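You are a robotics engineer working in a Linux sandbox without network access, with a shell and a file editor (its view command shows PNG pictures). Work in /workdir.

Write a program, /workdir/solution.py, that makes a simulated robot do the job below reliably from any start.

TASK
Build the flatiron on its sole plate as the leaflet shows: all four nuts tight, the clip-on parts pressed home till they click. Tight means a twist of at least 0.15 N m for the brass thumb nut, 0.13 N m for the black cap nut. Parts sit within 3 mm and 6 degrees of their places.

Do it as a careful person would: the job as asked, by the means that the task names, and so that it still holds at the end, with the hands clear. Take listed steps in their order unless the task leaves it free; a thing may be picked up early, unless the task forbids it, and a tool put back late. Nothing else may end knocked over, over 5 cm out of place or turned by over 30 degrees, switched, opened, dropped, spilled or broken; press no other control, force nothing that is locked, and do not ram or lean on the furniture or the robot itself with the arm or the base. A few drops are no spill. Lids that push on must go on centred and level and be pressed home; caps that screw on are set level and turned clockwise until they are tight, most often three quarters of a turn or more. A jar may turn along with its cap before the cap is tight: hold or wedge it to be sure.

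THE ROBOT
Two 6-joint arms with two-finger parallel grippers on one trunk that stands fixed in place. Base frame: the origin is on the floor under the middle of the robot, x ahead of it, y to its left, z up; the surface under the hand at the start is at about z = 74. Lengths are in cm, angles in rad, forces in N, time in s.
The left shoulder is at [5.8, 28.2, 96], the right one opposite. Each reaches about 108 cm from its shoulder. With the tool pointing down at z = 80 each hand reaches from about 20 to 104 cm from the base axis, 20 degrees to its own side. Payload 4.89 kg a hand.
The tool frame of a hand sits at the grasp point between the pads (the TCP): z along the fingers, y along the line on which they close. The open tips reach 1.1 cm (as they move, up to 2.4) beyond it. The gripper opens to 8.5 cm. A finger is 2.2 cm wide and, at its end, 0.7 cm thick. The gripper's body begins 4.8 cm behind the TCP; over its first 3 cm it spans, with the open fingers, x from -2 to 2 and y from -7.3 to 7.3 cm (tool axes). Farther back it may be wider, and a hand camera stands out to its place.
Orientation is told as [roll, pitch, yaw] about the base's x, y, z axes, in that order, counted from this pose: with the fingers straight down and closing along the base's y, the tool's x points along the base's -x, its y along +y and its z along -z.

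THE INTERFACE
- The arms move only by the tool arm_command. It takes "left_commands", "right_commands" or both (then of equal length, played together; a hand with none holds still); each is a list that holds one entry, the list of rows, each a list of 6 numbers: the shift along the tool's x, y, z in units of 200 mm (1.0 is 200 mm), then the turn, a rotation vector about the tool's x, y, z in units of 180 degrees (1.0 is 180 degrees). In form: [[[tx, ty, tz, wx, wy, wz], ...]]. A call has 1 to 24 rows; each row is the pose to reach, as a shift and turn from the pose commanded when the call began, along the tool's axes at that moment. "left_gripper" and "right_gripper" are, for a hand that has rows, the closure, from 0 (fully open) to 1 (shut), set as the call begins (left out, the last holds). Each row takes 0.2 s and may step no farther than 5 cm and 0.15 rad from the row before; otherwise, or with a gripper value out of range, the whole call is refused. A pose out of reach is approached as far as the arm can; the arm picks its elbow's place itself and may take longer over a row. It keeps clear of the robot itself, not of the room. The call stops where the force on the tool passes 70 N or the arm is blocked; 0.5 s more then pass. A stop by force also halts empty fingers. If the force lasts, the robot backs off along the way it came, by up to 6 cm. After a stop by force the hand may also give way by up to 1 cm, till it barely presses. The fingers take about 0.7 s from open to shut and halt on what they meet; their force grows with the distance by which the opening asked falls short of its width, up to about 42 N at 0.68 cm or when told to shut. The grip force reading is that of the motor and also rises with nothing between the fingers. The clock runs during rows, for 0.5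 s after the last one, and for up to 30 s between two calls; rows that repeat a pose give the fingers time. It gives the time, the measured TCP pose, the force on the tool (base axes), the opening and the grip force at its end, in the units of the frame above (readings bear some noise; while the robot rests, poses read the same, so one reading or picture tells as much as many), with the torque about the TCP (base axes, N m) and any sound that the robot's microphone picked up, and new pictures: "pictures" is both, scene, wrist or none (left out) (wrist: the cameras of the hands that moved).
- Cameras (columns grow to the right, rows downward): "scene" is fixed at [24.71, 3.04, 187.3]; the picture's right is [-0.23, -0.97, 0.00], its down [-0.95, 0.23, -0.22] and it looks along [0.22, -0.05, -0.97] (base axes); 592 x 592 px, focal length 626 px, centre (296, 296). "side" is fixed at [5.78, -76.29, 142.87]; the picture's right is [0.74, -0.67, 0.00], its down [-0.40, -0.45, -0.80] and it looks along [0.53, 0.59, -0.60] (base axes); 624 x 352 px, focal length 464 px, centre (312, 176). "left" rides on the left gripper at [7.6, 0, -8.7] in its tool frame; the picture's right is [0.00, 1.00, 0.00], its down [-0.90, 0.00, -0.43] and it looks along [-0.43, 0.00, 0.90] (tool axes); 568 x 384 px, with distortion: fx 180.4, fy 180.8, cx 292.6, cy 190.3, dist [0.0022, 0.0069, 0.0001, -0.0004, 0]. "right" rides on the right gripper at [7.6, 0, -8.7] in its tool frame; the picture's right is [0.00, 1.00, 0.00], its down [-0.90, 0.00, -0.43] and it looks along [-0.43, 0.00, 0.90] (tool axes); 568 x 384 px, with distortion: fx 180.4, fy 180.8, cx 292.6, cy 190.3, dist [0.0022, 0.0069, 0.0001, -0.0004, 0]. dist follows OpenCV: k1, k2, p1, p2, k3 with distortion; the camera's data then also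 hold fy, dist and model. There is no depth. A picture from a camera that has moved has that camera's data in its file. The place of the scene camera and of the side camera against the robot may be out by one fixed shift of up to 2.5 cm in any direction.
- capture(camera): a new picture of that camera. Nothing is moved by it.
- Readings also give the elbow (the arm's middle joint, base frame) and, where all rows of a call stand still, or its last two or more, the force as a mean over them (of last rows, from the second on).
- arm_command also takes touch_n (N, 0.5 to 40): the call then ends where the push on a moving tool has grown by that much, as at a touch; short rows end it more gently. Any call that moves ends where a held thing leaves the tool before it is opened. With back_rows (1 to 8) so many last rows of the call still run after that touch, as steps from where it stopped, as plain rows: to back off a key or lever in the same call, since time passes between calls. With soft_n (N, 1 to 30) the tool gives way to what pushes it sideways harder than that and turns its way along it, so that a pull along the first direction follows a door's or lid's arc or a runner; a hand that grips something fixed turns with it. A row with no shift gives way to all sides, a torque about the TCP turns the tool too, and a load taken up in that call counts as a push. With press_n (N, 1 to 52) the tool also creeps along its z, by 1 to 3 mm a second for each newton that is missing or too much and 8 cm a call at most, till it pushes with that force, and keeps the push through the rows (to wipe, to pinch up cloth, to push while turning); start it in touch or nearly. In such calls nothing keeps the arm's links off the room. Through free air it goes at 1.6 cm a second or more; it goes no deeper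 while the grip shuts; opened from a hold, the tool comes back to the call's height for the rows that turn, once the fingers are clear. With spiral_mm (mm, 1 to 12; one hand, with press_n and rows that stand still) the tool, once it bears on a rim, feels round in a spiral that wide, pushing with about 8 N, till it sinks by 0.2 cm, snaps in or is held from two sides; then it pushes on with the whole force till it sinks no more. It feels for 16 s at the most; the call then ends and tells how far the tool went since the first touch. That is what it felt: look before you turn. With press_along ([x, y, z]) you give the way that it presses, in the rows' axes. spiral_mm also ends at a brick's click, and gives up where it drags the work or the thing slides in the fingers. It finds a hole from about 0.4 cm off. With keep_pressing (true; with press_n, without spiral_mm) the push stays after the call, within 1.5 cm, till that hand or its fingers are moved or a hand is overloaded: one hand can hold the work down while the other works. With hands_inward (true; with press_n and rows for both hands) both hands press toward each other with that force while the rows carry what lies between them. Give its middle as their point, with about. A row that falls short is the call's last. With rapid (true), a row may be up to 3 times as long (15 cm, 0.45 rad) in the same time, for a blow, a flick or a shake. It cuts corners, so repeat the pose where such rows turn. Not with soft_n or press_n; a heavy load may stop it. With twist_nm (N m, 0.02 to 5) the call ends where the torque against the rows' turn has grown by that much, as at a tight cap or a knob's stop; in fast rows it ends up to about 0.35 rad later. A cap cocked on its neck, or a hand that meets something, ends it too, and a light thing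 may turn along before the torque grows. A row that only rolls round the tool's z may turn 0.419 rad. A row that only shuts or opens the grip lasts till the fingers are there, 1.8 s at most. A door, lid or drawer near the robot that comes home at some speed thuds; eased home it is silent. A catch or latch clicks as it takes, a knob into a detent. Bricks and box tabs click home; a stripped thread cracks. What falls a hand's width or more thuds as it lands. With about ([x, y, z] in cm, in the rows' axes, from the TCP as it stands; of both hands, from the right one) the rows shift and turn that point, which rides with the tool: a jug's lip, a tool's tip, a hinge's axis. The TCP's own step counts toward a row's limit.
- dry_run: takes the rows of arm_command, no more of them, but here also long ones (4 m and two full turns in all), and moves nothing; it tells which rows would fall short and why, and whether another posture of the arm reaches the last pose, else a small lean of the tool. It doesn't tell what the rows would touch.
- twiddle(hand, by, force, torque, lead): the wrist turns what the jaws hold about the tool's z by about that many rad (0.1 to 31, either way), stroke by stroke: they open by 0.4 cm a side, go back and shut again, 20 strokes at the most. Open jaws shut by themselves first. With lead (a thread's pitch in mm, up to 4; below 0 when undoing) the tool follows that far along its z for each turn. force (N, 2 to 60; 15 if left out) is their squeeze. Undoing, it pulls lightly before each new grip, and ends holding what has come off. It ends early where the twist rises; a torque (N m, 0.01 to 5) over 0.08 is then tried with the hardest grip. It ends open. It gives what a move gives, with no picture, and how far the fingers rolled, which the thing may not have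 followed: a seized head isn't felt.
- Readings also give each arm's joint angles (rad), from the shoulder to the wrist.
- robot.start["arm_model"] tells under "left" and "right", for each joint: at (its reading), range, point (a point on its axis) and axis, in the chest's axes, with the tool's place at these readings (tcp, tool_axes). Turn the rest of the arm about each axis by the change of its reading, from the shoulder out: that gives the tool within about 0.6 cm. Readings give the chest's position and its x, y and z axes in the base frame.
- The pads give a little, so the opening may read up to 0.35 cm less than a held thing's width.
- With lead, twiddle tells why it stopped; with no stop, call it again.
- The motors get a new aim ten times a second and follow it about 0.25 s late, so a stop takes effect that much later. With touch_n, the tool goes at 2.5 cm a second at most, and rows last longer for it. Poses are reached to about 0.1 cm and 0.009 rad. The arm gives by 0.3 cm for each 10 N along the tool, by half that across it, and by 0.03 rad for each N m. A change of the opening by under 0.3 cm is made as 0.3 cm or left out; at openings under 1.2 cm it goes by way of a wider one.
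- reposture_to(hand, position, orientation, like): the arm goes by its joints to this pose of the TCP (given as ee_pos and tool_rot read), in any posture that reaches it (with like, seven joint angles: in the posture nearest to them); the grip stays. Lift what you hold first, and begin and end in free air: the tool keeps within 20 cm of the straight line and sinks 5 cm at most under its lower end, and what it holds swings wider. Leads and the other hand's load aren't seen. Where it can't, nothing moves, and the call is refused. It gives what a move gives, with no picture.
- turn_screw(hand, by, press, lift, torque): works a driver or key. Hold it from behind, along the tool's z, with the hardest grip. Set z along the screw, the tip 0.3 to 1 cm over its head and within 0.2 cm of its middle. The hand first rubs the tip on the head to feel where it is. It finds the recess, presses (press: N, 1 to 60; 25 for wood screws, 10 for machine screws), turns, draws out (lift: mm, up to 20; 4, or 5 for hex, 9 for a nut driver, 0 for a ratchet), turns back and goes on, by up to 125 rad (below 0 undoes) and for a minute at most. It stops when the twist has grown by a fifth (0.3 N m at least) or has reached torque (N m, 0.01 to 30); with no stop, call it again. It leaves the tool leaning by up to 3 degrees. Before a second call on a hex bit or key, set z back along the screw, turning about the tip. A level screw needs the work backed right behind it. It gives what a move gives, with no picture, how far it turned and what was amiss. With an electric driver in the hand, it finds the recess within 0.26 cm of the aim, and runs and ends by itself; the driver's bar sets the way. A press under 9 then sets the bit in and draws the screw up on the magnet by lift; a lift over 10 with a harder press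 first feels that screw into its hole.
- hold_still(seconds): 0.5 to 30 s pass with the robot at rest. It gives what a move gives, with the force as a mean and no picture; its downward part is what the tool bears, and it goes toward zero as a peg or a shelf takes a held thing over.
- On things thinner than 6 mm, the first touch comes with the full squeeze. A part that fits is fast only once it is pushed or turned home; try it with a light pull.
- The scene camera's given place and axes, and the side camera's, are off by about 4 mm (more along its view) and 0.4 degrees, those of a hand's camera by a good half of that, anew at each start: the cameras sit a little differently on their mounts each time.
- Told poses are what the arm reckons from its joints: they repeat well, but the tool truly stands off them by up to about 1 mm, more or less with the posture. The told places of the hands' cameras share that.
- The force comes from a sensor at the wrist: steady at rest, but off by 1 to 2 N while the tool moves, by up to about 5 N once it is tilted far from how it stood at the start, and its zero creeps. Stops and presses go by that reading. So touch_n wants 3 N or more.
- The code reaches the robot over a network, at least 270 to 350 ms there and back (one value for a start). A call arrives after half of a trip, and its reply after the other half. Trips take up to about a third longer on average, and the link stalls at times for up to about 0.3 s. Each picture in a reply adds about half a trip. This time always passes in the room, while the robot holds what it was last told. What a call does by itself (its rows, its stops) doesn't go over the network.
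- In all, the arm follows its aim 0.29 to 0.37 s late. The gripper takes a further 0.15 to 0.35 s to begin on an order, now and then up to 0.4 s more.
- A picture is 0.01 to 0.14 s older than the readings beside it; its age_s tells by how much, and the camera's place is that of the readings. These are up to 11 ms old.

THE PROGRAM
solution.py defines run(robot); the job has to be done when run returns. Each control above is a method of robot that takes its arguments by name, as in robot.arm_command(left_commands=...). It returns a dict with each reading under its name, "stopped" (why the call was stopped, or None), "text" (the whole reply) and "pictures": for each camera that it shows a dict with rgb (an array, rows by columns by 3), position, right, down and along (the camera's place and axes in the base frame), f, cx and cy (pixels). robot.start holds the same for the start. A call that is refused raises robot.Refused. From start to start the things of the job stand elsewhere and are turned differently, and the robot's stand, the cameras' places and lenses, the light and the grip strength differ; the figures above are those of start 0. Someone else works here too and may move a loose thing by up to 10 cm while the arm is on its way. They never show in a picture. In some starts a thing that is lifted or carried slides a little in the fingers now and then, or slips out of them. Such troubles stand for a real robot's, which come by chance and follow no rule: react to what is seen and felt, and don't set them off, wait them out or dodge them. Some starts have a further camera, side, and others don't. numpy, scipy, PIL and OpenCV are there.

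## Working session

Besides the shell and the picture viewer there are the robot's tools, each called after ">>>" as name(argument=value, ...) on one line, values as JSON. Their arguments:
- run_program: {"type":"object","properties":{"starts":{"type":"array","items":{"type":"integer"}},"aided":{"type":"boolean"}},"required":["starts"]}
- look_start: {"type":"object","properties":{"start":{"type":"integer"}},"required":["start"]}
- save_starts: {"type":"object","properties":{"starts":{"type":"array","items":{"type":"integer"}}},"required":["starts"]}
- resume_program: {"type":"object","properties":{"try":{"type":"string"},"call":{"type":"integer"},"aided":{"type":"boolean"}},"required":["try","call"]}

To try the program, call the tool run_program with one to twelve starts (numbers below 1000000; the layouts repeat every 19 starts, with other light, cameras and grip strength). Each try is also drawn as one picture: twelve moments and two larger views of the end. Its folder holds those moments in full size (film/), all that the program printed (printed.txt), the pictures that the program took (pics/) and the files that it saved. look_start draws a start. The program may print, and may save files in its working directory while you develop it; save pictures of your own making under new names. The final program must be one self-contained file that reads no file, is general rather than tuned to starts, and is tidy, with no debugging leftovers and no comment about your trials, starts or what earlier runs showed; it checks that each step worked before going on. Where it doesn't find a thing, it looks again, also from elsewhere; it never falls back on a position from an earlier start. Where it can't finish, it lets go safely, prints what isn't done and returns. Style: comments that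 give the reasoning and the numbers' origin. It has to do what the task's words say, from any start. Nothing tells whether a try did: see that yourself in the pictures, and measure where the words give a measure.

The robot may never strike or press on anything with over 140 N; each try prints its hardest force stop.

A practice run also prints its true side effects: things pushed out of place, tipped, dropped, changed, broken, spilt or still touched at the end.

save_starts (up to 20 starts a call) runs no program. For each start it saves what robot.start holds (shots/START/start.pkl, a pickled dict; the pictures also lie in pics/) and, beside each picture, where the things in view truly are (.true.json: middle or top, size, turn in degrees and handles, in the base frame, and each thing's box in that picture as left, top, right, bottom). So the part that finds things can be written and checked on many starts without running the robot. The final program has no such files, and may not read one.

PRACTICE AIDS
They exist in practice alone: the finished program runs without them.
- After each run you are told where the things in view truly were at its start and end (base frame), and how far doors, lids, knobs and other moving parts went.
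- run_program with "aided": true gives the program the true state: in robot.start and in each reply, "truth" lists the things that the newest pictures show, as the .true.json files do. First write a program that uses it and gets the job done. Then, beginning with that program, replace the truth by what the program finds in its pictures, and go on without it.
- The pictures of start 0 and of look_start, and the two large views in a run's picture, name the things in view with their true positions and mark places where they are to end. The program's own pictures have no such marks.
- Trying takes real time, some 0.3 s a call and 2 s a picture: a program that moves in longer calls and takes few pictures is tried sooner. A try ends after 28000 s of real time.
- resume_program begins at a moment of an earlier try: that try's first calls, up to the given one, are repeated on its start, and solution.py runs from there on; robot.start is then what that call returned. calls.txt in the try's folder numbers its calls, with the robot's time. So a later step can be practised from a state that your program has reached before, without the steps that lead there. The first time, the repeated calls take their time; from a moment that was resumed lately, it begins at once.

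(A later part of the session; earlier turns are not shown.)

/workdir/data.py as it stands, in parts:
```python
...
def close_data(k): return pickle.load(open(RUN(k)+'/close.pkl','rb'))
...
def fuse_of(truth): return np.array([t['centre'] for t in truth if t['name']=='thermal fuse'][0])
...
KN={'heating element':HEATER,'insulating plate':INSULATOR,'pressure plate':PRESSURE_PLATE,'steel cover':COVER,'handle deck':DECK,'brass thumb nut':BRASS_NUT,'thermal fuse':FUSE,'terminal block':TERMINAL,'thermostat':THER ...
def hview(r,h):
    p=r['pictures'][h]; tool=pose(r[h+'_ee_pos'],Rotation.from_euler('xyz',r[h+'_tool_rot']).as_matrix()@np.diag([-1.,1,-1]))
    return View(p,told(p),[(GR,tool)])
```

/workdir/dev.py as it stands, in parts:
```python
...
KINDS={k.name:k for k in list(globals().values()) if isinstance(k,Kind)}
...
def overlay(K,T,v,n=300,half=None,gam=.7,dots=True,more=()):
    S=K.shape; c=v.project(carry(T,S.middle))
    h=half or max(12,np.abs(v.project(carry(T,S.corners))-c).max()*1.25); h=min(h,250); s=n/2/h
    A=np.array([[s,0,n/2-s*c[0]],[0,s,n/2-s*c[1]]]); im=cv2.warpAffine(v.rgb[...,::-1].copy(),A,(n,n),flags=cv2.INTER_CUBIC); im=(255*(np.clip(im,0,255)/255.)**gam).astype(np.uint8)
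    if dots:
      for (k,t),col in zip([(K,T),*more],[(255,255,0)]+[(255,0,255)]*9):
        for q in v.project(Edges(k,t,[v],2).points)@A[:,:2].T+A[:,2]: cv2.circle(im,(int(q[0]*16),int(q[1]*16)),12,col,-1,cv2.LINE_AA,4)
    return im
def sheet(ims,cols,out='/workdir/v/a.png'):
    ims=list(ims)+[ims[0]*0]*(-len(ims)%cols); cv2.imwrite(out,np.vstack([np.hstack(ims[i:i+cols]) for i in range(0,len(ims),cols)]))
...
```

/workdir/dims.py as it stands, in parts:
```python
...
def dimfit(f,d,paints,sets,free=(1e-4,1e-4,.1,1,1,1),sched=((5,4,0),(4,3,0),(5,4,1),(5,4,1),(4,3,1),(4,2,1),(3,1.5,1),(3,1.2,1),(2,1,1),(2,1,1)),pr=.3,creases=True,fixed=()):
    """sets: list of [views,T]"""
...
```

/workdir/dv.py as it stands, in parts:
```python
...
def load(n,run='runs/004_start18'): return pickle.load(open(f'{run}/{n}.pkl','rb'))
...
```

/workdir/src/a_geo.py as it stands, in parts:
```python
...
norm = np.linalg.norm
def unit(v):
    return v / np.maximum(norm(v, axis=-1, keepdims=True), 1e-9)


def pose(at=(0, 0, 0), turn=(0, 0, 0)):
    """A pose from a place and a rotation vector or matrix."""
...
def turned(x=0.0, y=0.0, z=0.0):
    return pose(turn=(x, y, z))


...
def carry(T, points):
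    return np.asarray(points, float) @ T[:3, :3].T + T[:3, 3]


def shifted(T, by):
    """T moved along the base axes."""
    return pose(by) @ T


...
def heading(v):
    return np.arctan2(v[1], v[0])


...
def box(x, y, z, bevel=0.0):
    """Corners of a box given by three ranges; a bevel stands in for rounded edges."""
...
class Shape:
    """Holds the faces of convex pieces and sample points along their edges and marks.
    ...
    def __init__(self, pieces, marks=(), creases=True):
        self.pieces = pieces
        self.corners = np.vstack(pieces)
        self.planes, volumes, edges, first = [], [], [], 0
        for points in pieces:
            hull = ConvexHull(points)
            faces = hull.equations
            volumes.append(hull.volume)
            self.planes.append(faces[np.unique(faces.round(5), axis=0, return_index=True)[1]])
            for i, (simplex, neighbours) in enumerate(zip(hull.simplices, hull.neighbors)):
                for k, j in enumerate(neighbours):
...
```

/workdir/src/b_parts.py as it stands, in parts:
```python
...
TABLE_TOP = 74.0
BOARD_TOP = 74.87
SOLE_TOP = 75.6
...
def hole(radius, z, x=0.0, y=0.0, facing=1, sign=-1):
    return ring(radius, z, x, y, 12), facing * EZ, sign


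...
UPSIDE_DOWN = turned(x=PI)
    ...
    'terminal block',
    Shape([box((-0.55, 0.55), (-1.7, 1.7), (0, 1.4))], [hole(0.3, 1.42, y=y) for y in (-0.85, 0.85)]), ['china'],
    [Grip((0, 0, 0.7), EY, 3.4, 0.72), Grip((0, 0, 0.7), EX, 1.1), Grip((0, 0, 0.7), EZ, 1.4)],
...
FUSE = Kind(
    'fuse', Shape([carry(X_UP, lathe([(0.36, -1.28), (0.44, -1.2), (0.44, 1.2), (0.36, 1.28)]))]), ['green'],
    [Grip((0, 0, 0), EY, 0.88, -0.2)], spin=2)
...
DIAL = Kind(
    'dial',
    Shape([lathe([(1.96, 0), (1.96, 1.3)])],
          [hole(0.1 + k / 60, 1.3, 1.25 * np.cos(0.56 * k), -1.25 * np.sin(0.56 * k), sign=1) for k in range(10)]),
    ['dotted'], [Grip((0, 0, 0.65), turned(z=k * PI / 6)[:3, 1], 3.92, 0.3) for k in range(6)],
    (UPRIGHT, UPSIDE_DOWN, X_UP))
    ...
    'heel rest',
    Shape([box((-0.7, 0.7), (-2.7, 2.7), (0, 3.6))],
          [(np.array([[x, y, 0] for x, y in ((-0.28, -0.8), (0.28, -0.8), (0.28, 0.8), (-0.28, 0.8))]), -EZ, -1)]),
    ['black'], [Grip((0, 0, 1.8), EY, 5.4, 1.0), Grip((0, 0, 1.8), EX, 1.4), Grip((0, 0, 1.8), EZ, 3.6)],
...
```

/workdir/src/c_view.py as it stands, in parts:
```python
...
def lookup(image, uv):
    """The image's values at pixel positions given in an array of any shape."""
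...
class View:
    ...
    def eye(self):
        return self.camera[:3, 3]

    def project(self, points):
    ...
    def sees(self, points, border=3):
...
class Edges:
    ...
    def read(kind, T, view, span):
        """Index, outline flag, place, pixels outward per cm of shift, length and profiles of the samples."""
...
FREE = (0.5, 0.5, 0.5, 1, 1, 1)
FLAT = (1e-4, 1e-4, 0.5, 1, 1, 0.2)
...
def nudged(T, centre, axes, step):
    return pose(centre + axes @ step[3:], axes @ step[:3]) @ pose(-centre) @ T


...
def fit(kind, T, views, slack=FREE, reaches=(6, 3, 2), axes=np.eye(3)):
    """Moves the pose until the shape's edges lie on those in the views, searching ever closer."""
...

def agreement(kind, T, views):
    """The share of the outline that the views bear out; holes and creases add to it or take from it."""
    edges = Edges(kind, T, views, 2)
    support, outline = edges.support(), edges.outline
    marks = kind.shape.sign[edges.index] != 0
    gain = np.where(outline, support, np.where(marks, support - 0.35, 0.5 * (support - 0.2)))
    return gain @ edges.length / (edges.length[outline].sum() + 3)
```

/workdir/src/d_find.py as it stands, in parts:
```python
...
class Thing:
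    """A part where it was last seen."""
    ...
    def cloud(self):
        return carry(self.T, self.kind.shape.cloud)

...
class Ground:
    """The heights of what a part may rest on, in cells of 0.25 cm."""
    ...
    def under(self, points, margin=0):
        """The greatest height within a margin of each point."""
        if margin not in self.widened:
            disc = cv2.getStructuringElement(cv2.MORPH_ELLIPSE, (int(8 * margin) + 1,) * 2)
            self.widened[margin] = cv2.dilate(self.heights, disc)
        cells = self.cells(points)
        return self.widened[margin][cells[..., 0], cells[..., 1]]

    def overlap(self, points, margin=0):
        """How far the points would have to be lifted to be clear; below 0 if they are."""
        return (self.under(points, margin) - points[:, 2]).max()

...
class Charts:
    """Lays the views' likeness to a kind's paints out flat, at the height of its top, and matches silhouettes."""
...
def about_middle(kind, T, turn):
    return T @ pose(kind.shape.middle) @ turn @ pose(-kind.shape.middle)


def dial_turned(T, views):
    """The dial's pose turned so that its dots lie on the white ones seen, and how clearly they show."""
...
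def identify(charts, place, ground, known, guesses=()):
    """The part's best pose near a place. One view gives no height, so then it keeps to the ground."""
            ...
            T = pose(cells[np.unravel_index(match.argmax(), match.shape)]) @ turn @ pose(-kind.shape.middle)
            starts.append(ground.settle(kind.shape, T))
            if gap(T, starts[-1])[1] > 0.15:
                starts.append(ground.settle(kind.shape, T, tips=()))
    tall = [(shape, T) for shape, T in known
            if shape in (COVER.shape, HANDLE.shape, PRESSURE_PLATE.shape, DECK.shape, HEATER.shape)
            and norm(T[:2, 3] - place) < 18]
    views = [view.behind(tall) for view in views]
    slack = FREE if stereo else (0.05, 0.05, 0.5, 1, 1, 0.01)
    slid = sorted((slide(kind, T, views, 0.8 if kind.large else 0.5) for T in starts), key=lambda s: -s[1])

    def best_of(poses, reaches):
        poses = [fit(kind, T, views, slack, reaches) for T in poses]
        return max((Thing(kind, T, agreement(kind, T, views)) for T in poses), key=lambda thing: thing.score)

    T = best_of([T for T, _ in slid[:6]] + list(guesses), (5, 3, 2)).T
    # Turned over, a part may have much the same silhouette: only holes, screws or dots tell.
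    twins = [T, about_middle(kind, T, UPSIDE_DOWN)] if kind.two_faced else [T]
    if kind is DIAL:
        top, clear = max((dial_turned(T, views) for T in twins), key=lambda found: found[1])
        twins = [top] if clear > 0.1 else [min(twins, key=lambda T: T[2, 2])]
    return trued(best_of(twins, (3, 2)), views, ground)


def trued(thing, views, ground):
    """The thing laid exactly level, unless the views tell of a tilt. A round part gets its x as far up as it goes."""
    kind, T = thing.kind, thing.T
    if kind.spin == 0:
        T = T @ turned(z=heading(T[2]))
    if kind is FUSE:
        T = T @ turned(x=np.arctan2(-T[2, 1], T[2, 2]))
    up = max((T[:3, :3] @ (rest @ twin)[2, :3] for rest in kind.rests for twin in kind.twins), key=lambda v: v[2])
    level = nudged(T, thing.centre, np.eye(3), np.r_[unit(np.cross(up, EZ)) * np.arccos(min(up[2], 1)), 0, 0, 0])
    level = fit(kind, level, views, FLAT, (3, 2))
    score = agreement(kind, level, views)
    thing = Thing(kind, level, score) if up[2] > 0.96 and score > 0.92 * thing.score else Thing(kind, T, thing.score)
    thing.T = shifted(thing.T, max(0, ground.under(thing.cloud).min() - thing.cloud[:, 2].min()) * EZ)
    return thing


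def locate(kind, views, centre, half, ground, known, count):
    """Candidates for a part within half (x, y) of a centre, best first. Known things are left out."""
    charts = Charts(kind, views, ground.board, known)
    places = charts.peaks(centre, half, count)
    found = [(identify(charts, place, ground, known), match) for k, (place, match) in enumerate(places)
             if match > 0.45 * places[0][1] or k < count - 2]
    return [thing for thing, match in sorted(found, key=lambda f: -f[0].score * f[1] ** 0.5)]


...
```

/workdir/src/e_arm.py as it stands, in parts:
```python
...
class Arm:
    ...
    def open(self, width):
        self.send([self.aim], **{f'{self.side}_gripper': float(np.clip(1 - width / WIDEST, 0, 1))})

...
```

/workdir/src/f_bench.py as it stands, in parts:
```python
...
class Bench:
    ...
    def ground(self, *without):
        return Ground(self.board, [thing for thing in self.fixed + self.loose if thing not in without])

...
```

View /workdir/v/a.png

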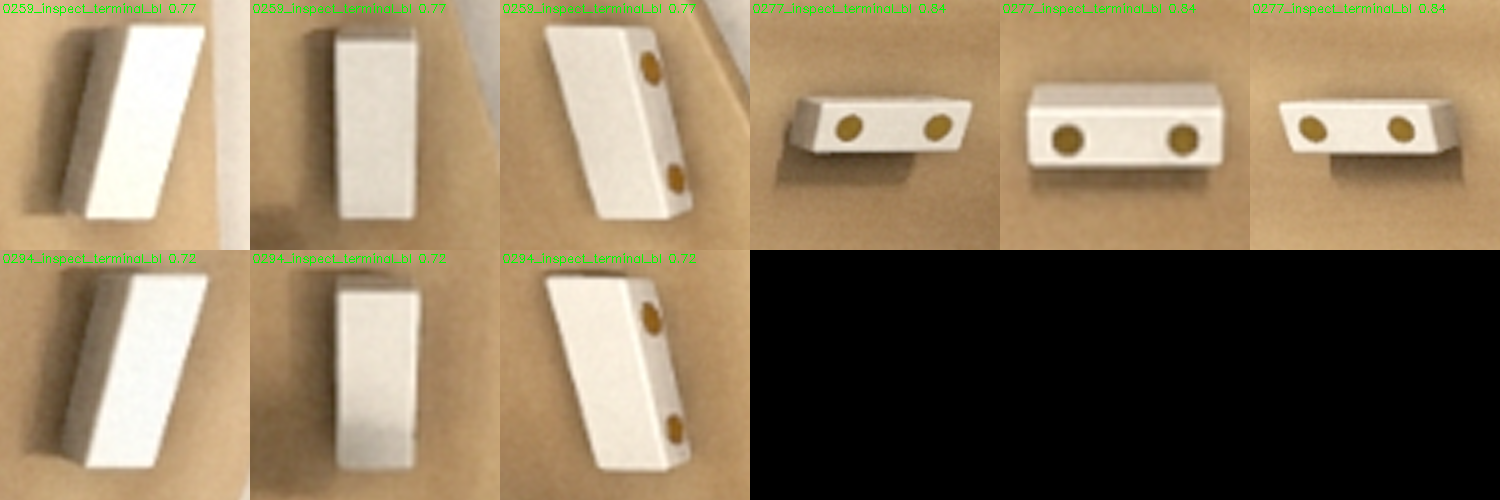

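```bash
cd /workdir; cat data.py; cat t15.py t18.py; ls runs
```

```text
import os; os.environ['OMP_NUM_THREADS']=os.environ['OPENBLAS_NUM_THREADS']='1'
from dev import *
cv2.setNumThreads(1)
np.set_printoptions(precision=3,suppress=True,linewidth=170)
def RUN(k): return f'/workdir/runs/007_start{k}' if k<12 else f'/workdir/runs/008_start{k}'
def survey_data(k): return pickle.load(open(RUN(k)+'/survey.pkl','rb'))
def close_data(k): return pickle.load(open(RUN(k)+'/close.pkl','rb'))
def told(p): return pose(p['position'],Rotation.from_matrix(np.c_[p['right'],p['down'],p['along']]).as_matrix())
def fuse_of(truth): return np.array([t['centre'] for t in truth if t['name']=='thermal fuse'][0])
MOUNT0=pose((7.577,0,-8.687),Rotation.from_matrix(np.array([[0,1,0],[-.9028,0,-.43],[-.43,0,.9028]]).T).as_matrix())
GR=Shape([box((-1.2,1.2),(s*4.2,s*7.5)[::s],(-7,1.15)) for s in (1,-1)]+[box((-2.2,2.2),(-7.5,7.5),(-12,-3.5))])
KN={'heating element':HEATER,'insulating plate':INSULATOR,'pressure plate':PRESSURE_PLATE,'steel cover':COVER,'handle deck':DECK,'brass thumb nut':BRASS_NUT,'thermal fuse':FUSE,'terminal block':TERMINAL,'thermostat':THERMOSTAT,'black cap nut':CAP_NUT,'heat dial':DIAL,'iron handle':HANDLE,'heel rest':HEEL_REST,'cord guard':CORD_GUARD,'lamp':LAMP}
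def hview(r,h):
    p=r['pictures'][h]; tool=pose(r[h+'_ee_pos'],Rotation.from_euler('xyz',r[h+'_tool_rot']).as_matrix()@np.diag([-1.,1,-1]))
    return View(p,told(p),[(GR,tool)])
from dev import *
ALL=[HEATER,INSULATOR,PRESSURE_PLATE,BRASS_NUT,BRASS_NUT,TERMINAL,FUSE,THERMOSTAT,COVER,DECK,CAP_NUT,CAP_NUT,DIAL,HANDLE,LAMP,HEEL_REST,CORD_GUARD]
KN={'heating element':HEATER,'insulating plate':INSULATOR,'pressure plate':PRESSURE_PLATE,'brass thumb nut':BRASS_NUT,'terminal block':TERMINAL,'thermal fuse':FUSE,'thermostat':THERMOSTAT,'steel cover':COVER,'handle deck':DECK,'black cap nut':CAP_NUT,'heat dial':DIAL,'iron handle':HANDLE,'heel rest':HEEL_REST,'cord guard':CORD_GUARD}
if __name__=='__main__':
  ims=[]
  for f in sorted(glob.glob('runs/013_*/k*survey.pkl')):
    views,B,I,L,truth=kept(f); t=time.time()
    B=fit(BOARD,B,views,LEVEL,(6,4,2)); I=fit(SOLE,B@SOLE_ON_BOARD,views,LEVEL,(4,3,2))
    known=[(SOLE.shape,I),(STUDS.shape,I),(LEAFLET.shape,L)]
    th=find_all(ALL,views,B[:2,3]+(1,2),(24,50),Ground(B),known)
    print(f,round(time.time()-t),'s', 'board',B[:2,3],'leaflet',(inv(B)@L)[:2,3],round(heading(L[:,0]),2))
    for k in dict.fromkeys(ALL):
        got=[x for x in th if x.kind is k]
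        if len(got)<ALL.count(k): print('  missing',k.name)
        for x in got:
            d=min([norm(np.array(e['centre'] if 'centre' in e else e['middle'])[:2]-x.centre[:2]) for e in truth if KN.get(e['name']) is k] or [-1])
            if d>1 or x.score<.4 or abs(abs(x.T[2,:3]).max()-1)>1e-3: print('  ',k.name,round(x.score,2),'off',round(d,1),x.centre,'tilt',round(np.degrees(np.arccos(x.T[2,2]))),[e['tilt'] for e in truth if KN.get(e['name']) is k and 'tilt' in e]); ims.append(overlay(k,x.T,nearest_views(views,x.centre)[0],160))
  sheet(ims,8)
from t15 import *
class R: start=pickle.load(open('shots/0/start.pkl','rb'))
arms=Arm(R,'left'),Arm(R,'right')
if __name__=='__main__':
 for f in sorted(glob.glob('runs/013_*/k*survey.pkl')):
    c=f.replace('survey','things')
    if not os.path.exists(c):
        views,B,I,L,truth=kept(f); B=fit(BOARD,B,views,LEVEL,(6,4,2)); I=fit(SOLE,B@SOLE_ON_BOARD,views,LEVEL,(4,3,2))
        known=[(SOLE.shape,I),(STUDS.shape,I),(LEAFLET.shape,L)]
        pickle.dump((B,I,L,find_all(ALL,views,B[:2,3]+(1,2),(24,50),Ground(B),known)),open(c,'wb'))
    B,I,L,th=pickle.load(open(c,'rb')); print(f)
    left=list(th)
    for k in ALL:
        t=next(x for x in left if x.kind is k); left.remove(t)
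        g=Ground(B,left+[Thing(SOLE,I),Thing(STUDS,I),Thing(LEAFLET,L)]); arm=arms[0] if t.centre[1]>B[1,3] else arms[1]
        t0=time.time(); p=plan_fit(arm,g,t,shifted(I,(0,0,1.4))); how='fit'
        if not p and k is not HANDLE: p=plan_turn(arm,g,t,UPRIGHT); how='turn'
        if not p: p=plan_clear(arm,g,t); how='aside'
        if not p: print('  NO PLAN',k.name,t.centre,round(np.degrees(np.arccos(t.T[2,2]))),round(time.time()-t0,1))
        elif how!='fit' or p.pick.cost>1:
            tl=lambda T: round(np.degrees(np.arcsin(T[2,0])))
            G=p.pick.grasp; m=carry(inv(G.T),G.grip.middle)
            print('  ',k.name,how,'cost %.1f %.1f'%(p.pick.cost,p.place.cost),'camup',tl(p.pick.tool),tl(p.place.tool),'short',round(np.degrees(np.arccos(min(1,p.place.T[2,2])))),'drop %.2f'%(carry(p.place.T,k.shape.corners)[:,2].min()-BOARD_TOP),'off %.2f depth %.2f'%(m[0],tip(G.width)-m[2]),round(time.time()-t0,1),'s')
002_start0
003_start0
004_start18
005_start0
005_start1
005_start2
005_start3
006_start2
007_start0
007_start1
007_start10
007_start11
007_start2
007_start3
007_start4
007_start5
007_start6
007_start7
007_start8
007_start9
008_start12
008_start13
008_start14
008_start15
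008_start16
008_start17
008_start18
010_start19
010_start20
010_start21
010_start22
010_start23
010_start24
010_start25
010_start26
010_start27
010_start28
011_start31
012_start31
013_start23
013_start24
013_start27
013_start30
013_start36
014_start1
015_start1
016_start20
```

View /workdir/start0/pics/000_scene.png

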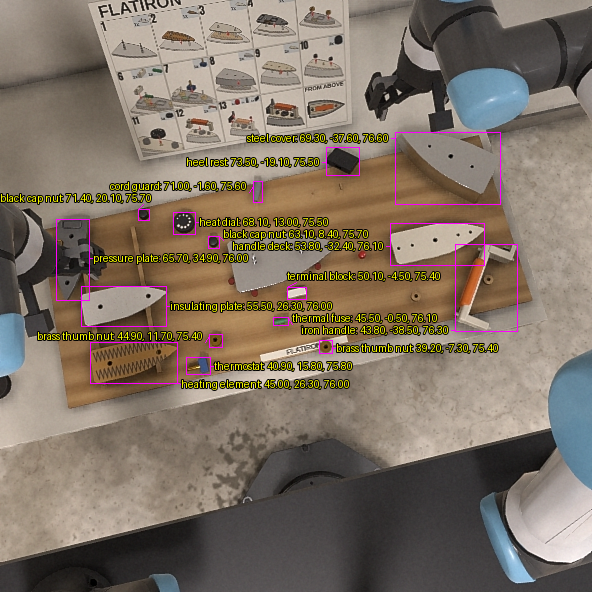

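```bash
cd /workdir; python - <<'E'
import re
def sub(f,a,b):
    s=open(f).read(); assert s.count(a)==1,(f,a,s.count(a)); open(f,'w').write(s.replace(a,b))
sub('src/b_parts.py',"Shape([box((-0.55, 0.55), (-1.7, 1.7), (0, 1.4))], [hole(0.3, 1.42, y=y) for y in (-0.85, 0.85)])","Shape([box((-0.53, 0.53), (-1.69, 1.69), (0, 1.38))], [hole(0.3, 1.4, y=y) for y in (-1, 1)])")
sub('src/b_parts.py',"BOARD_TOP = 74.87","BOARD_TOP = 74.89")
sub('src/a_geo.py',"        self.pieces = pieces\n","        self.pieces, self.marks = pieces, marks\n")
sub('src/c_view.py',"def agreement(",'''def mark_contrast(kind, T, views):
    """For each view of a hole or screw, how much its middle differs in tone from the face round it."""
    contrasts = []
    for view, (loop, normal, _) in itertools.product(views, kind.shape.marks):
        middle = loop.mean(0)
        inner, outer = (carry(T, middle + s * (loop - middle)) for s in (0.45, 1.5))
        if unit(view.eye - inner[0]) @ T[:3, :3] @ normal > 0.3 and view.sees(outer).all():
            tones = [np.median(lookup(view.tones, view.project(points)), axis=0) for points in (inner, outer)]
            contrasts.append(norm(tones[0] - tones[1]))
    return contrasts


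def agreement(''')
E
cat > sub.py <<'E'
def sub(f,a,b):
    f='/workdir/src/'+f if '/' not in f else f
    s=open(f).read(); assert s.count(a)==1,(f,a,s.count(a)); open(f,'w').write(s.replace(a,b))
E
cat > t22.py <<'E'
from data import *
from multiprocessing import Pool
def job(k):
    truth,close=close_data(k); f=fuse_of(truth); B=pose((f[0]+10.5,f[1]-2.95,BOARD_TOP)); G=Ground(B); out=[]
    for n,(t,h,vs) in enumerate(close):
        K=KN[t['name']]
        if not K.two_faced or K is DIAL: continue
        views=[hview(r,h) for r in vs]
        tt=[x for r in vs[-1:] for x in r['truth'] if x['name']==t['name']]
        tt=min(tt,key=lambda x:norm(np.subtract(x['centre'],t['centre']))) if tt else t
        x=identify(Charts(K,views,B,[]),np.array(tt['centre'][:2]),G,[])
        T2=fit(K,about_middle(K,x.T,UPSIDE_DOWN),views,FREE,(3,2))
        out.append((k,n,K.name,x.T,T2,round(np.degrees(np.arccos(x.T[2,2]))),tt.get('tilt'),round(x.score,2),round(agreement(K,T2,views),2),np.round(mark_contrast(K,x.T,views),2),np.round(mark_contrast(K,T2,views),2)))
    return out
if __name__=='__main__':
    R=sum(Pool(2).map(job,range(19)),[]); pickle.dump(R,open('cl2.pkl','wb'))
    for r in sorted(R,key=lambda r:r[2]): print(r[0],r[2][:6],*r[5:])
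E
time python t22.py
```

```text
0 cap nu 0 0 0.64 0.14 [] [0.03 0.06 0.02]
0 cap nu 0 0 0.61 0.21 [] []
1 cap nu 0 0 0.66 0.19 [] [0.04 0.01 0.03]
1 cap nu 0 0 0.61 0.43 [] [0.05 0.03 0.04]
2 cap nu 0 0 0.63 0.2 [] [0.02 0.02 0.03]
2 cap nu 0 0 0.74 0.35 [] [0.06 0.04 0.02]
3 cap nu 0 0 0.56 0.16 [] [0.11 0.01]
3 cap nu 0 0 0.63 0.26 [] [0.07 0.07 0.02]
4 cap nu 0 0 0.68 0.61 [] [0.03 0.07 0.03]
4 cap nu 0 0 0.76 0.69 [] [0.04 0.08 0.03]
5 cap nu 0 0 0.65 0.2 [] [0.01 0.06 0.03]
5 cap nu 0 0 0.66 0.19 [] [0.01 0.05 0.02]
6 cap nu 0 0 0.6 0.14 [] [0.04 0.09 0.03]
6 cap nu 0 0 0.66 0.48 [] [0.03 0.05 0.07]
7 cap nu 0 0 0.68 0.22 [] [0.01 0.05 0.03]
7 cap nu 0 0 0.74 0.34 [] [0.04 0.07 0.04]
8 cap nu 0 0 0.59 0.25 [] [0.02 0.01 0.02]
8 cap nu 0 0 0.84 0.77 [] [0.06 0.07 0.05]
9 cap nu 0 0 0.67 0.28 [] [0.04 0.03 0.05]
9 cap nu 0 0 0.65 0.21 [] [0.01 0.02 0.04]
10 cap nu 0 0 0.57 0.17 [] [0.06 0.04 0.03]
10 cap nu 0 0 0.73 0.56 [] [0.05 0.04 0.04]
11 cap nu 0 0 0.69 0.63 [] [0.02 0.02 0.03]
11 cap nu 35 34 0.71 0.24 [] [0.01 0.01 0.01]
12 cap nu 0 0 0.56 0.16 [] [0.08 0.19 0.02]
12 cap nu 0 0 0.64 0.18 [] [0.14 0.14 0.03]
13 cap nu 0 0 0.68 0.2 [] [0.04 0.01 0.02]
13 cap nu 0 0 0.69 0.22 [] [0.01 0.02 0.03]
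14 cap nu 0 0 0.56 0.16 [] [0.01 0.03 0.02]
14 cap nu 0 0 0.58 0.19 [] [0.02 0.02 0.02]
15 cap nu 0 0 0.72 0.65 [] [0.03 0.07 0.03]
15 cap nu 0 0 0.69 0.19 [] [0.02 0.02 0.01]
16 cap nu 0 0 0.54 0.16 [] [0.01 0.06 0.02]
16 cap nu 0 0 0.62 0.21 [] [0.03 0.01 0.03]
17 cap nu 0 0 0.55 0.14 [] [0.01 0.04 0.03]
17 cap nu 0 0 0.67 0.72 [] [0.09]
18 cap nu 0 0 0.71 0.28 [] [0.01 0.06 0.04]
18 cap nu 180 180 0.88 0.76 [0.79 1.41 1.35] []
0 cord g 97 97 0.62 0.21 [] []
1 cord g 97 97 0.57 0.26 [0.55] []
2 cord g 97 97 0.24 0.18 [0.98] []
3 cord g 97 97 0.65 0.26 [0.62] []
4 cord g 97 97 0.59 0.26 [] []
5 cord g 97 97 0.75 0.2 [1.41] []
6 cord g 97 97 0.64 0.23 [] []
7 cord g 97 97 0.65 0.2 [0.63] []
8 cord g 97 97 0.64 0.22 [] []
9 cord g 97 97 0.81 0.24 [0.47] []
10 cord g 97 97 0.63 0.19 [0.77] []
11 cord g 115 115 0.7 0.16 [1.4] []
12 cord g 97 97 0.66 0.24 [0.78] []
13 cord g 97 97 0.65 0.2 [0.47] []
14 cord g 97 97 0.6 0.18 [0.22] []
15 cord g 97 97 0.82 0.17 [1.11] []
16 cord g 97 97 0.52 0.19 [] [0.27 0.36]
17 cord g 97 97 0.73 0.3 [0.02] []
18 cord g 97 97 0.7 0.2 [] []
0 heel r 102 100 0.54 0.52 [0.72 0.61] []
1 heel r 90 90 0.58 0.57 [0.2] []
2 heel r 72 90 0.28 0.11 [] [0.16]
3 heel r 98 90 0.58 0.16 [] [0.11 0.26]
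4 heel r 86 90 0.59 0.58 [0.13] [0.45]
5 heel r 90 90 0.55 0.45 [0.65] []
6 heel r 95 90 0.62 0.6 [] []
7 heel r 90 90 0.52 0.51 [0.25] []
8 heel r 86 90 0.53 0.49 [0.69] [0.1]
9 heel r 90 90 0.7 0.71 [] []
10 heel r 90 90 0.48 0.48 [] []
11 heel r 90 90 0.56 0.54 [0.47] [0.12]
12 heel r 90 90 0.55 0.57 [0.49] []
13 heel r 90 90 0.41 0.46 [0.31] []
14 heel r 88 90 0.52 0.26 [0.22] [0.51]
15 heel r 70 109 0.42 0.42 [] [0.54]
16 heel r 93 90 0.54 0.51 [0.38] []
17 heel r 86 90 0.68 0.67 [] []
18 heel r 87 90 0.53 0.4 [] [0.36]
0 lamp 0 None 0.85 0.68 [] [0.22 0.17 0.11]
1 lamp 0 None 0.74 0.6 [] [0.26 0.17 0.15]
2 lamp 0 None 0.63 0.5 [] [0.21 0.22 0.25]
3 lamp 0 None 0.72 0.36 [] [0.32 0.24 0.24]
4 lamp 0 None 0.82 0.46 [] [0.25 0.22 0.24]
5 lamp 0 None 0.79 0.43 [] [0.27 0.18 0.22]
6 lamp 90 None 0.65 0.45 [0.24] []
7 lamp 0 None 0.72 0.33 [] [0.27 0.23 0.25]
8 lamp 0 None 0.81 0.69 [] [0.17 0.1  0.09]
9 lamp 80 None 0.47 0.42 [] [0.38]
10 lamp 66 None 0.07 -0.07 [] [0.15]
11 lamp 0 None 0.74 0.43 [] [0.2  0.2  0.21]
12 lamp 0 None 0.81 0.45 [] [0.29 0.19 0.14]
13 lamp 0 None 0.8 0.59 [] [0.15 0.13 0.12]
14 lamp 0 None 0.68 0.15 [] [0.42 0.36 0.71]
15 lamp 0 None 0.63 0.16 [] [0.56 0.46 0.8 ]
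16 lamp 0 None 0.74 0.29 [] [0.29 0.35 0.23]
17 lamp 0 None 0.68 0.19 [] [0.56 0.37 0.35]
18 lamp 0 None 0.86 0.39 [] [0.32 0.25 0.33]
0 termin 88 90 1.0 0.97 [] [0.01 0.02]
1 termin 90 90 0.79 0.81 [0.43 0.47] []
2 termin 90 90 0.69 0.66 [0.61 0.78] [0.07 0.02]
3 termin 90 90 0.79 0.77 [] [0.02 0.02]
4 termin 90 90 0.68 0.66 [] [0.03 0.05]
5 termin 90 90 0.4 0.4 [0.01 0.  ] [0.14 0.08]
6 termin 90 90 0.81 0.8 [] [0.03 0.01]
7 termin 90 90 0.65 0.6 [] [0.02 0.01 0.   0.01]
8 termin 96 90 0.53 0.5 [0.15 0.13] []
9 termin 90 90 0.81 0.76 [0.88 0.94] []
10 termin 90 90 0.63 0.61 [] [0.02 0.01]
11 termin 90 90 0.78 0.71 [1.48 1.44] [0.06 0.03]
12 termin 90 90 0.73 0.68 [] [0.03 0.03]
13 termin 90 90 0.8 0.77 [0.32 0.36] [0.06 0.04]
14 termin 90 90 0.76 0.73 [0.62 1.02] [0.06 0.01]
15 termin 90 90 0.6 0.61 [0.6  0.65] []
16 termin 90 90 0.69 0.66 [0.56 0.5  0.81 0.55] [0.08 0.  ]
17 termin 90 90 0.8 0.78 [0.9 1. ] [0.02 0.06]
18 termin 90 90 0.61 0.6 [] []
real	0m20.003s
user	0m23.532s
sys	0m1.169s
```

```bash
cd /workdir; cat > t23.py <<'E'
from data import *
R=pickle.load(open('cl2.pkl','rb')); name=sys.argv[1]; ks=list(map(int,sys.argv[2:])); ims=[]
for r in R:
    if r[2]==name and r[0] in ks:
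        t,h,vs=close_data(r[0])[1][r[1]]
        for q in vs: 
            im=overlay(KINDS[name],r[3],hview(q,h),250,gam=.5,dots=bool(os.environ.get('D'))); cv2.putText(im,str(r[0]),(2,12),0,.4,(0,255,0),1); ims.append(im)
sheet(ims,6)
E
python t23.py "heel rest" 0 4 5 8 14 18 11 12
```

```text
(no output)
```

View /workdir/v/a.png

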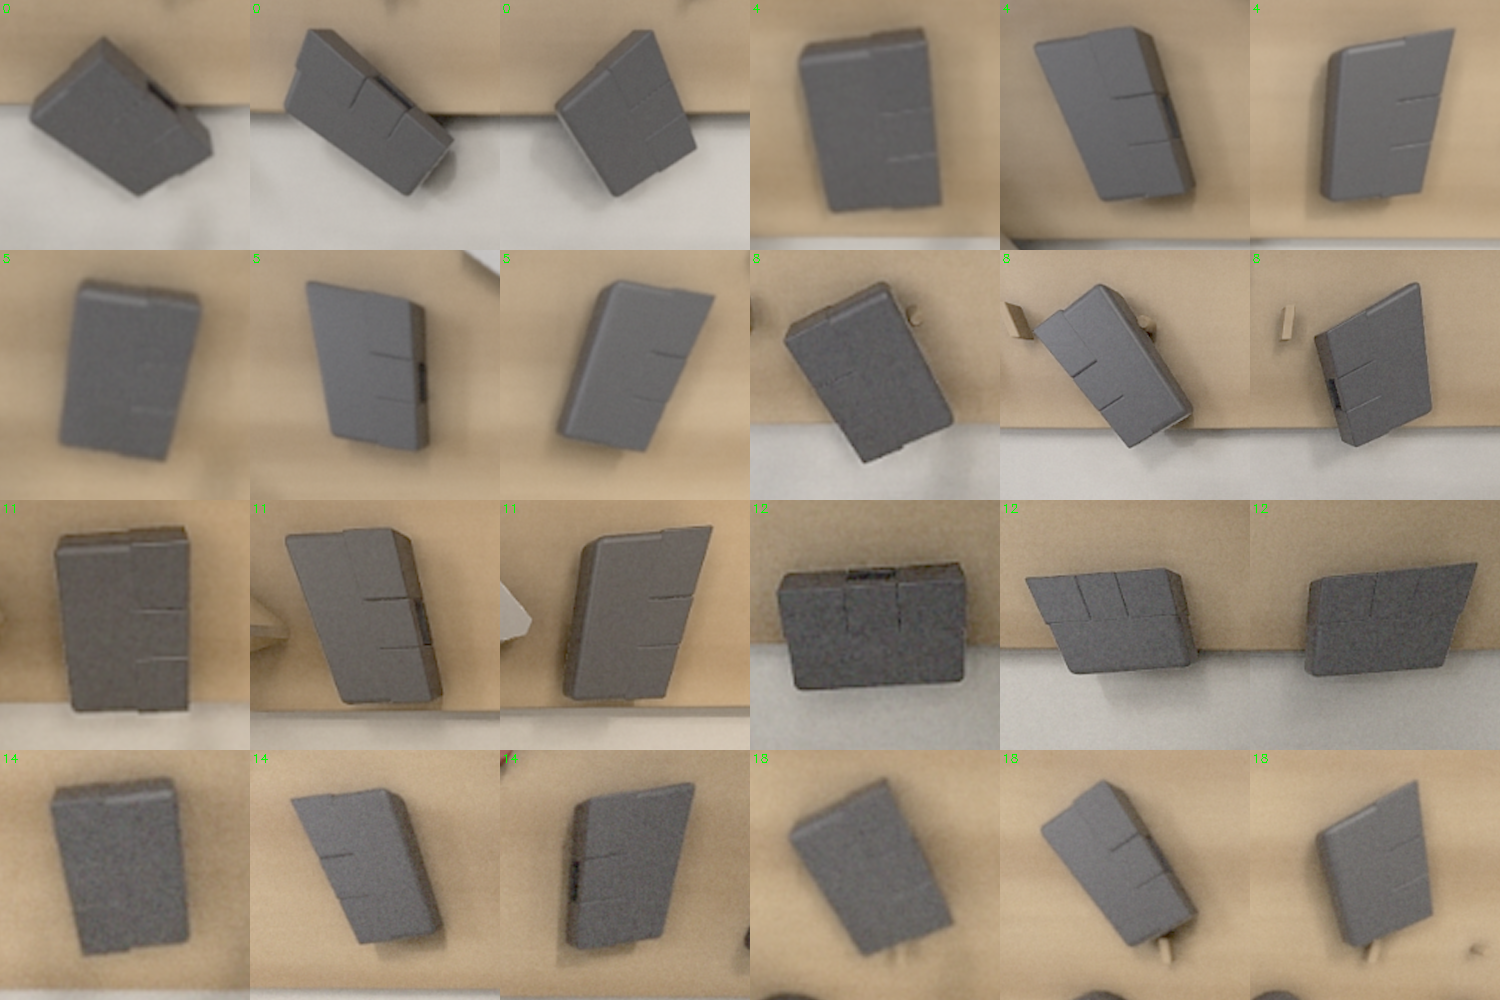

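```bash
cd /workdir; cat > t24.py <<'E'
from data import *
from dims import dimfit
R=pickle.load(open('cl2.pkl','rb')); sets=[]
for r in R:
    if r[2]=='heel rest' and r[0] in (0,1,4,5,7,8,11,12,13,14,16,18):
        t,h,vs=close_data(r[0])[1][r[1]]
        T=r[3] if np.max(r[9],initial=0)>np.max(r[10],initial=0) else r[4]
        sets.append([[hview(q,h) for q in vs],T])
f=lambda d:([box((-d['a'],d['a']),(-d['b'],d['b']),(0,d['m'])),box((-d['a2'],d['a2']),(-d['b2'],d['b2']),(1.0,d['h']),d['bev'])],[(np.array([[x*d['sx'],y*d['sy'],0] for x,y in((-1,-1),(1,-1),(1,1),(-1,1))]),-EZ,-1)])
K=dimfit(f,dict(a=.7,b=2.7,m=1.35,a2=.7,b2=2.65,h=3.6,bev=.12,sx=.28,sy=.72),['black'],sets,free=(.1,.1,.1,1,1,1),pr=.1)
print([round(agreement(K,T,v),2) for v,T in sets])
E
python t24.py; python t23.py lamp 6 9 10 14 15 17
```

```text
a=0.645 b=2.683 m=1.462 a2=0.695 b2=2.660 h=3.543 bev=0.162 sx=0.636 sy=0.790
rms [0.24 0.26 0.21 0.18 0.22 0.24 0.26 0.2  0.19 0.21 0.26 0.23]
[np.float64(0.71), np.float64(0.6), np.float64(0.75), np.float64(0.79), np.float64(0.62), np.float64(0.74), np.float64(0.67), np.float64(0.78), np.float64(0.76), np.float64(0.7), np.float64(0.7), np.float64(0.7)]
```

View /workdir/v/a.png

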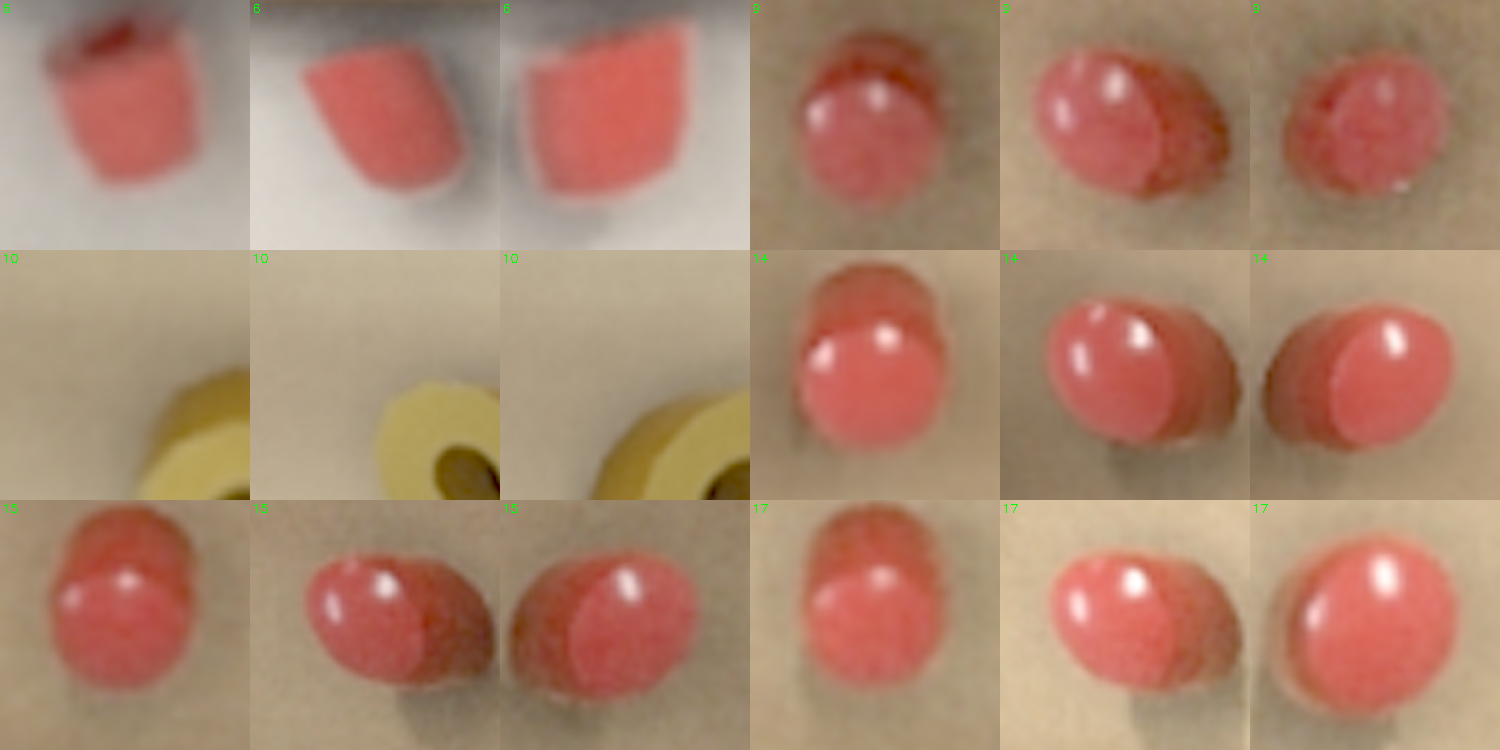

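```bash
cd /workdir; python - <<'E'
from sub import sub
sub('b_parts.py',"""    Shape([box((-0.7, 0.7), (-2.7, 2.7), (0, 3.6))],
          [(np.array([[x, y, 0] for x, y in ((-0.28, -0.8), (0.28, -0.8), (0.28, 0.8), (-0.28, 0.8))]), -EZ, -1)]),""",
"""    Shape([box((-0.67, 0.67), (-2.69, 2.69), (0, 1.45)), box((-0.7, 0.7), (-2.67, 2.67), (1.0, 3.57), 0.16)],
          [(np.array([[x, y, 0] for x, y in ((-0.3, -0.75), (0.3, -0.75), (0.3, 0.75), (-0.3, 0.75))]), -EZ, -1)]),""")
sub('c_view.py','''    """For each view of a hole or screw, how much its middle differs in tone from the face round it."""''','''    """For each view of a hole or screw, how much darker or yellower it is than the face round it."""''')
sub('c_view.py',"contrasts.append(norm(tones[0] - tones[1]))","contrasts.append((tones[1] - tones[0]) @ (1, 0, -1))")
sub('d_find.py','''    def overlap(self''','''    def is_flat(self, points):
        return self.under(points, 0.5).max() - self.under(points).min() < 0.1

    def overlap(self''')
sub('d_find.py','''    slack = FREE if stereo else (0.05, 0.05, 0.5, 1, 1, 0.01)
''','')
sub('d_find.py','''    def best_of(poses, reaches):
        poses = [fit(kind, T, views, slack, reaches) for T in poses]
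        return max((Thing(kind, T, agreement(kind, T, views)) for T in poses), key=lambda thing: thing.score)

    T = best_of([T for T, _ in slid[:6]] + list(guesses), (5, 3, 2)).T
    # Turned over, a part may have much the same silhouette: only holes, screws or dots tell.
    twins = [T, about_middle(kind, T, UPSIDE_DOWN)] if kind.two_faced else [T]
    if kind is DIAL:
        top, clear = max((dial_turned(T, views) for T in twins), key=lambda found: found[1])
        twins = [top] if clear > 0.1 else [min(twins, key=lambda T: T[2, 2])]
    return trued(best_of(twins, (3, 2)), views, ground)
''','''    def fitted(T, reaches):
        flat = ground.is_flat(carry(T, kind.shape.corners)) and gap(T, levelled(kind, T))[1] < 0.06
        T = fit(kind, T, views, (FLAT if flat else FREE) if stereo else (0.05, 0.05, 0.5, 1, 1, 0.01), reaches)
        return Thing(kind, T, agreement(kind, T, views))

    def merit(thing):
        # True holes and screws have a contrast of 0.3 to 1.4, plain faces one of less than 0.2.
        return thing.score + sum(np.clip(np.array(mark_contrast(kind, thing.T, views)) - 0.2, -0.1, 0.1))

    best = max((fitted(T, (5, 3, 2)) for T in [T for T, _ in slid[:6]] + list(guesses)), key=lambda thing: thing.score)
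    # Turned over, a part may have much the same silhouette: only holes, screws or dots tell.
    twins = [best.T, about_middle(kind, best.T, UPSIDE_DOWN)]
    if kind is DIAL:
        top, clear = max((dial_turned(T, views) for T in twins), key=lambda found: found[1])
        best = fitted(top if clear > 0.1 else min(twins, key=lambda T: T[2, 2]), (3, 2))
    elif kind.two_faced:
        best = max(best, fitted(twins[1], (3, 2)), key=merit)
    return trued(best, views, ground)
''')
s=open('/workdir/src/d_find.py').read()
a=s.index('def trued('); b=s.index('def locate(')
s=s[:a]+'''def levelled(kind, T):
    """The nearest pose in which the part would lie on a level top. A round part gets its x as far up as it goes."""
    if kind.spin == 0:
        T = T @ turned(z=heading(T[2]))
    if kind is FUSE:
        T = T @ turned(x=np.arctan2(-T[2, 1], T[2, 2]))
    up = max((T[:3, :3] @ (rest @ twin)[2, :3] for rest in kind.rests for twin in kind.twins), key=lambda v: v[2])
    tilt = unit(np.cross(up, EZ)) * np.arccos(min(up[2], 1))
    return nudged(T, carry(T, kind.shape.middle), np.eye(3), np.r_[tilt, 0, 0, 0])


def trued(thing, views, ground):
    """The thing laid exactly level, unless the views tell of a tilt; on flat ground they must do so clearly."""
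    kind = thing.kind
    free = fit(kind, thing.T, views, FREE, (3, 2)) if len(views) > 1 else thing.T
    if kind.spin == 0:
        free = free @ turned(z=heading(free[2]))
    level = fit(kind, levelled(kind, thing.T), views, FLAT, (3, 2))
    free, level = (Thing(kind, T, agreement(kind, T, views)) for T in (free, level))
    share = 0.75 if ground.is_flat(level.cloud) else 0.92 if gap(free.T, level.T)[1] < 0.28 else 1.1
    thing = level if level.score > share * free.score else free
    thing.T = shifted(thing.T, max(0, ground.under(thing.cloud).min() - thing.cloud[:, 2].min()) * EZ)
    return thing


'''+s[b:]
open('/workdir/src/d_find.py','w').write(s)
E
sed -i 's/if not K.two_faced or K is DIAL: continue//' t22.py
cat >> t22.py <<'E'
E
python - <<'E'
s=open('/workdir/t22.py').read()
s=s.replace("    for r in sorted(R,key=lambda r:r[2]): print(r[0],r[2][:6],*r[5:])","""    for r in sorted(R,key=lambda r:r[2]):
        if (r[6] is not None and abs(r[5]-r[6])>4) or (r[6] is None and r[5]) or r[7]<.5 or (KINDS[r[2]].two_faced and r[2]!='dial' and (min(r[9],default=1)<.25 or max(r[10],default=0)>.15)): print(r[0],r[2][:6],*r[5:])""")
open('/workdir/t22.py','w').write(s)
E
time python t22.py
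```

```text
/workdir/t22.py:13: RuntimeWarning: invalid value encountered in arccos
  out.append((k,n,K.name,x.T,T2,round(np.degrees(np.arccos(x.T[2,2]))),tt.get('tilt'),round(x.score,2),round(agreement(K,T2,views),2),np.round(mark_contrast(K,x.T,views),2),np.round(mark_contrast(K,T2,views),2)))
/workdir/t22.py:13: RuntimeWarning: invalid value encountered in arccos
  out.append((k,n,K.name,x.T,T2,round(np.degrees(np.arccos(x.T[2,2]))),tt.get('tilt'),round(x.score,2),round(agreement(K,T2,views),2),np.round(mark_contrast(K,x.T,views),2),np.round(mark_contrast(K,T2,views),2)))
multiprocessing.pool.RemoteTraceback: 
"""
Traceback (most recent call last):
  File "/workdir/t22.py", line 13, in job
    out.append((k,n,K.name,x.T,T2,round(np.degrees(np.arccos(x.T[2,2]))),tt.get('tilt'),round(x.score,2),round(agreement(K,T2,views),2),np.round(mark_contrast(K,x.T,views),2),np.round(mark_contrast(K,T2,views),2)))
                                  ~~~~~^^^^^^^^^^^^^^^^^^^^^^^^^^^^^^^^^
ValueError: cannot convert float NaN to integer
"""

The above exception was the direct cause of the following exception:

Traceback (most recent call last):
  File "/workdir/t22.py", line 16, in <module>
    R=sum(Pool(2).map(job,range(19)),[]); pickle.dump(R,open('cl2.pkl','wb'))
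          ~~~~~~~~~~~^^^^^^^^^^^^^^^
ValueError: cannot convert float NaN to integer

real	0m42.214s
user	0m56.743s
sys	0m0.578s
```

```bash
cd /workdir; sed -i 's/np.arccos(x.T\[2,2\])/np.arccos(x.T[2,2].clip(-1,1))/' t22.py; time python t22.py
```

```text
3 brass  90 0 0.31 0.3 [] []
10 brass  0 0 0.26 0.26 [-0.02 -0.01  1.03] [-0.02 -0.02  1.02]
2 cord g 97 97 0.24 0.17 [0.98] []
14 cord g 97 97 0.6 0.18 [0.2] []
16 cord g 97 97 0.52 0.19 [] [0.27 0.4 ]
17 cord g 97 97 0.73 0.3 [-0.03] []
0 cover 0 0 0.46 0.09 [2.15 1.24 2.62 1.57 2.41 2.9  2.74 2.07 2.59] []
1 cover 0 0 0.4 0.11 [1.14 1.34 2.13 1.5  1.99 2.69 2.13 1.56 2.24] []
2 cover 0 0 0.46 0.1 [1.59 1.55 2.42 2.14 1.87 2.91 1.43 2.17 2.38] []
4 cover 0 0 0.42 0.03 [1.08 1.99 2.19 1.81 2.94 2.85 1.56 2.24 2.47] []
5 cover 0 0 0.42 0.05 [1.31 0.85 2.11 2.37 0.56 2.86 1.9  1.25 2.44] []
6 cover 0 0 0.49 0.07 [1.28 2.39 2.73 1.91 3.02 2.75 2.31 2.72 2.57] []
10 cover 0 0 0.48 0.12 [2.35 0.02 2.41 2.93 0.14 2.86 2.86 2.17 2.89] []
12 cover 0 0 0.42 0.05 [1.49 1.78 2.5  2.2  2.54 2.77 1.8  2.46 2.47] []
16 cover 0 0 0.43 0.07 [1.14 1.97 2.43 1.9  2.56 2.72 1.46 2.55 2.57] []
18 cover 0 0 0.4 0.09 [1.42 0.92 2.12 1.35 1.41 2.78 2.47 0.94 2.71] []
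3 dial 123 27 0.03 0.1 [] []
16 dial 171 28 0.44 0.2 [] [-0.16  0.01  0.   -0.14 -0.   -0.01  0.01 -0.03  0.   -0.57 -0.17 -0.32 -0.03 -0.5  -0.11  0.03 -0.04 -0.05 -0.04 -0.13  0.21  0.08 -0.   -0.78  0.    0.02  0.04  0.04
  0.    0.04]
1 fuse 17 0 0.88 0.87 [] []
4 fuse 33 0 0.87 0.87 [] []
5 fuse 18 0 0.89 0.89 [] []
6 fuse 23 0 0.8 0.78 [] []
8 fuse 58 0 0.69 0.69 [] []
14 fuse 19 0 0.81 0.81 [] []
17 fuse 22 0 0.66 0.66 [] []
4 handle 75 67 0.43 0.15 [] []
1 heel r 90 90 0.69 0.54 [] [0.17]
2 heel r 69 90 0.35 0.26 [] [-0.1  0. ]
3 heel r 90 90 0.66 0.41 [] [0.13 0.3 ]
4 heel r 90 90 0.7 0.56 [0.11] [0.06]
11 heel r 90 90 0.62 0.57 [0.03] [0.05]
13 heel r 90 90 0.7 0.57 [0.23] []
14 heel r 90 90 0.68 0.43 [0.47] [0.24]
18 heel r 90 90 0.65 0.53 [0.16] []
2 lamp 0 None 0.63 0.52 [] [0.03 0.16 0.05]
6 lamp 90 None 0.65 0.44 [0.24] []
9 lamp 90 None 0.36 0.42 [0.06] [0.06]
10 lamp 0 None 0.01 -0.14 [] [1.07 0.01 0.  ]
12 lamp 1 None 0.81 0.43 [] [ 0.07 -0.06  0.01]
13 lamp 1 None 0.8 0.57 [] [ 0.02  0.01 -0.02]
16 lamp 0 None 0.74 0.29 [] [ 0.01  0.18 -0.04]
16 pressu 8 7 0.45 0.34 [1.39 0.64 1.82 0.86 1.02 1.39] []
5 termin 90 90 0.4 0.39 [0.13 0.02] [0.02 0.  ]
8 termin 90 90 0.43 0.47 [0.1  0.33] []
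real	0m43.764s
user	1m10.609s
sys	0m0.609s
```

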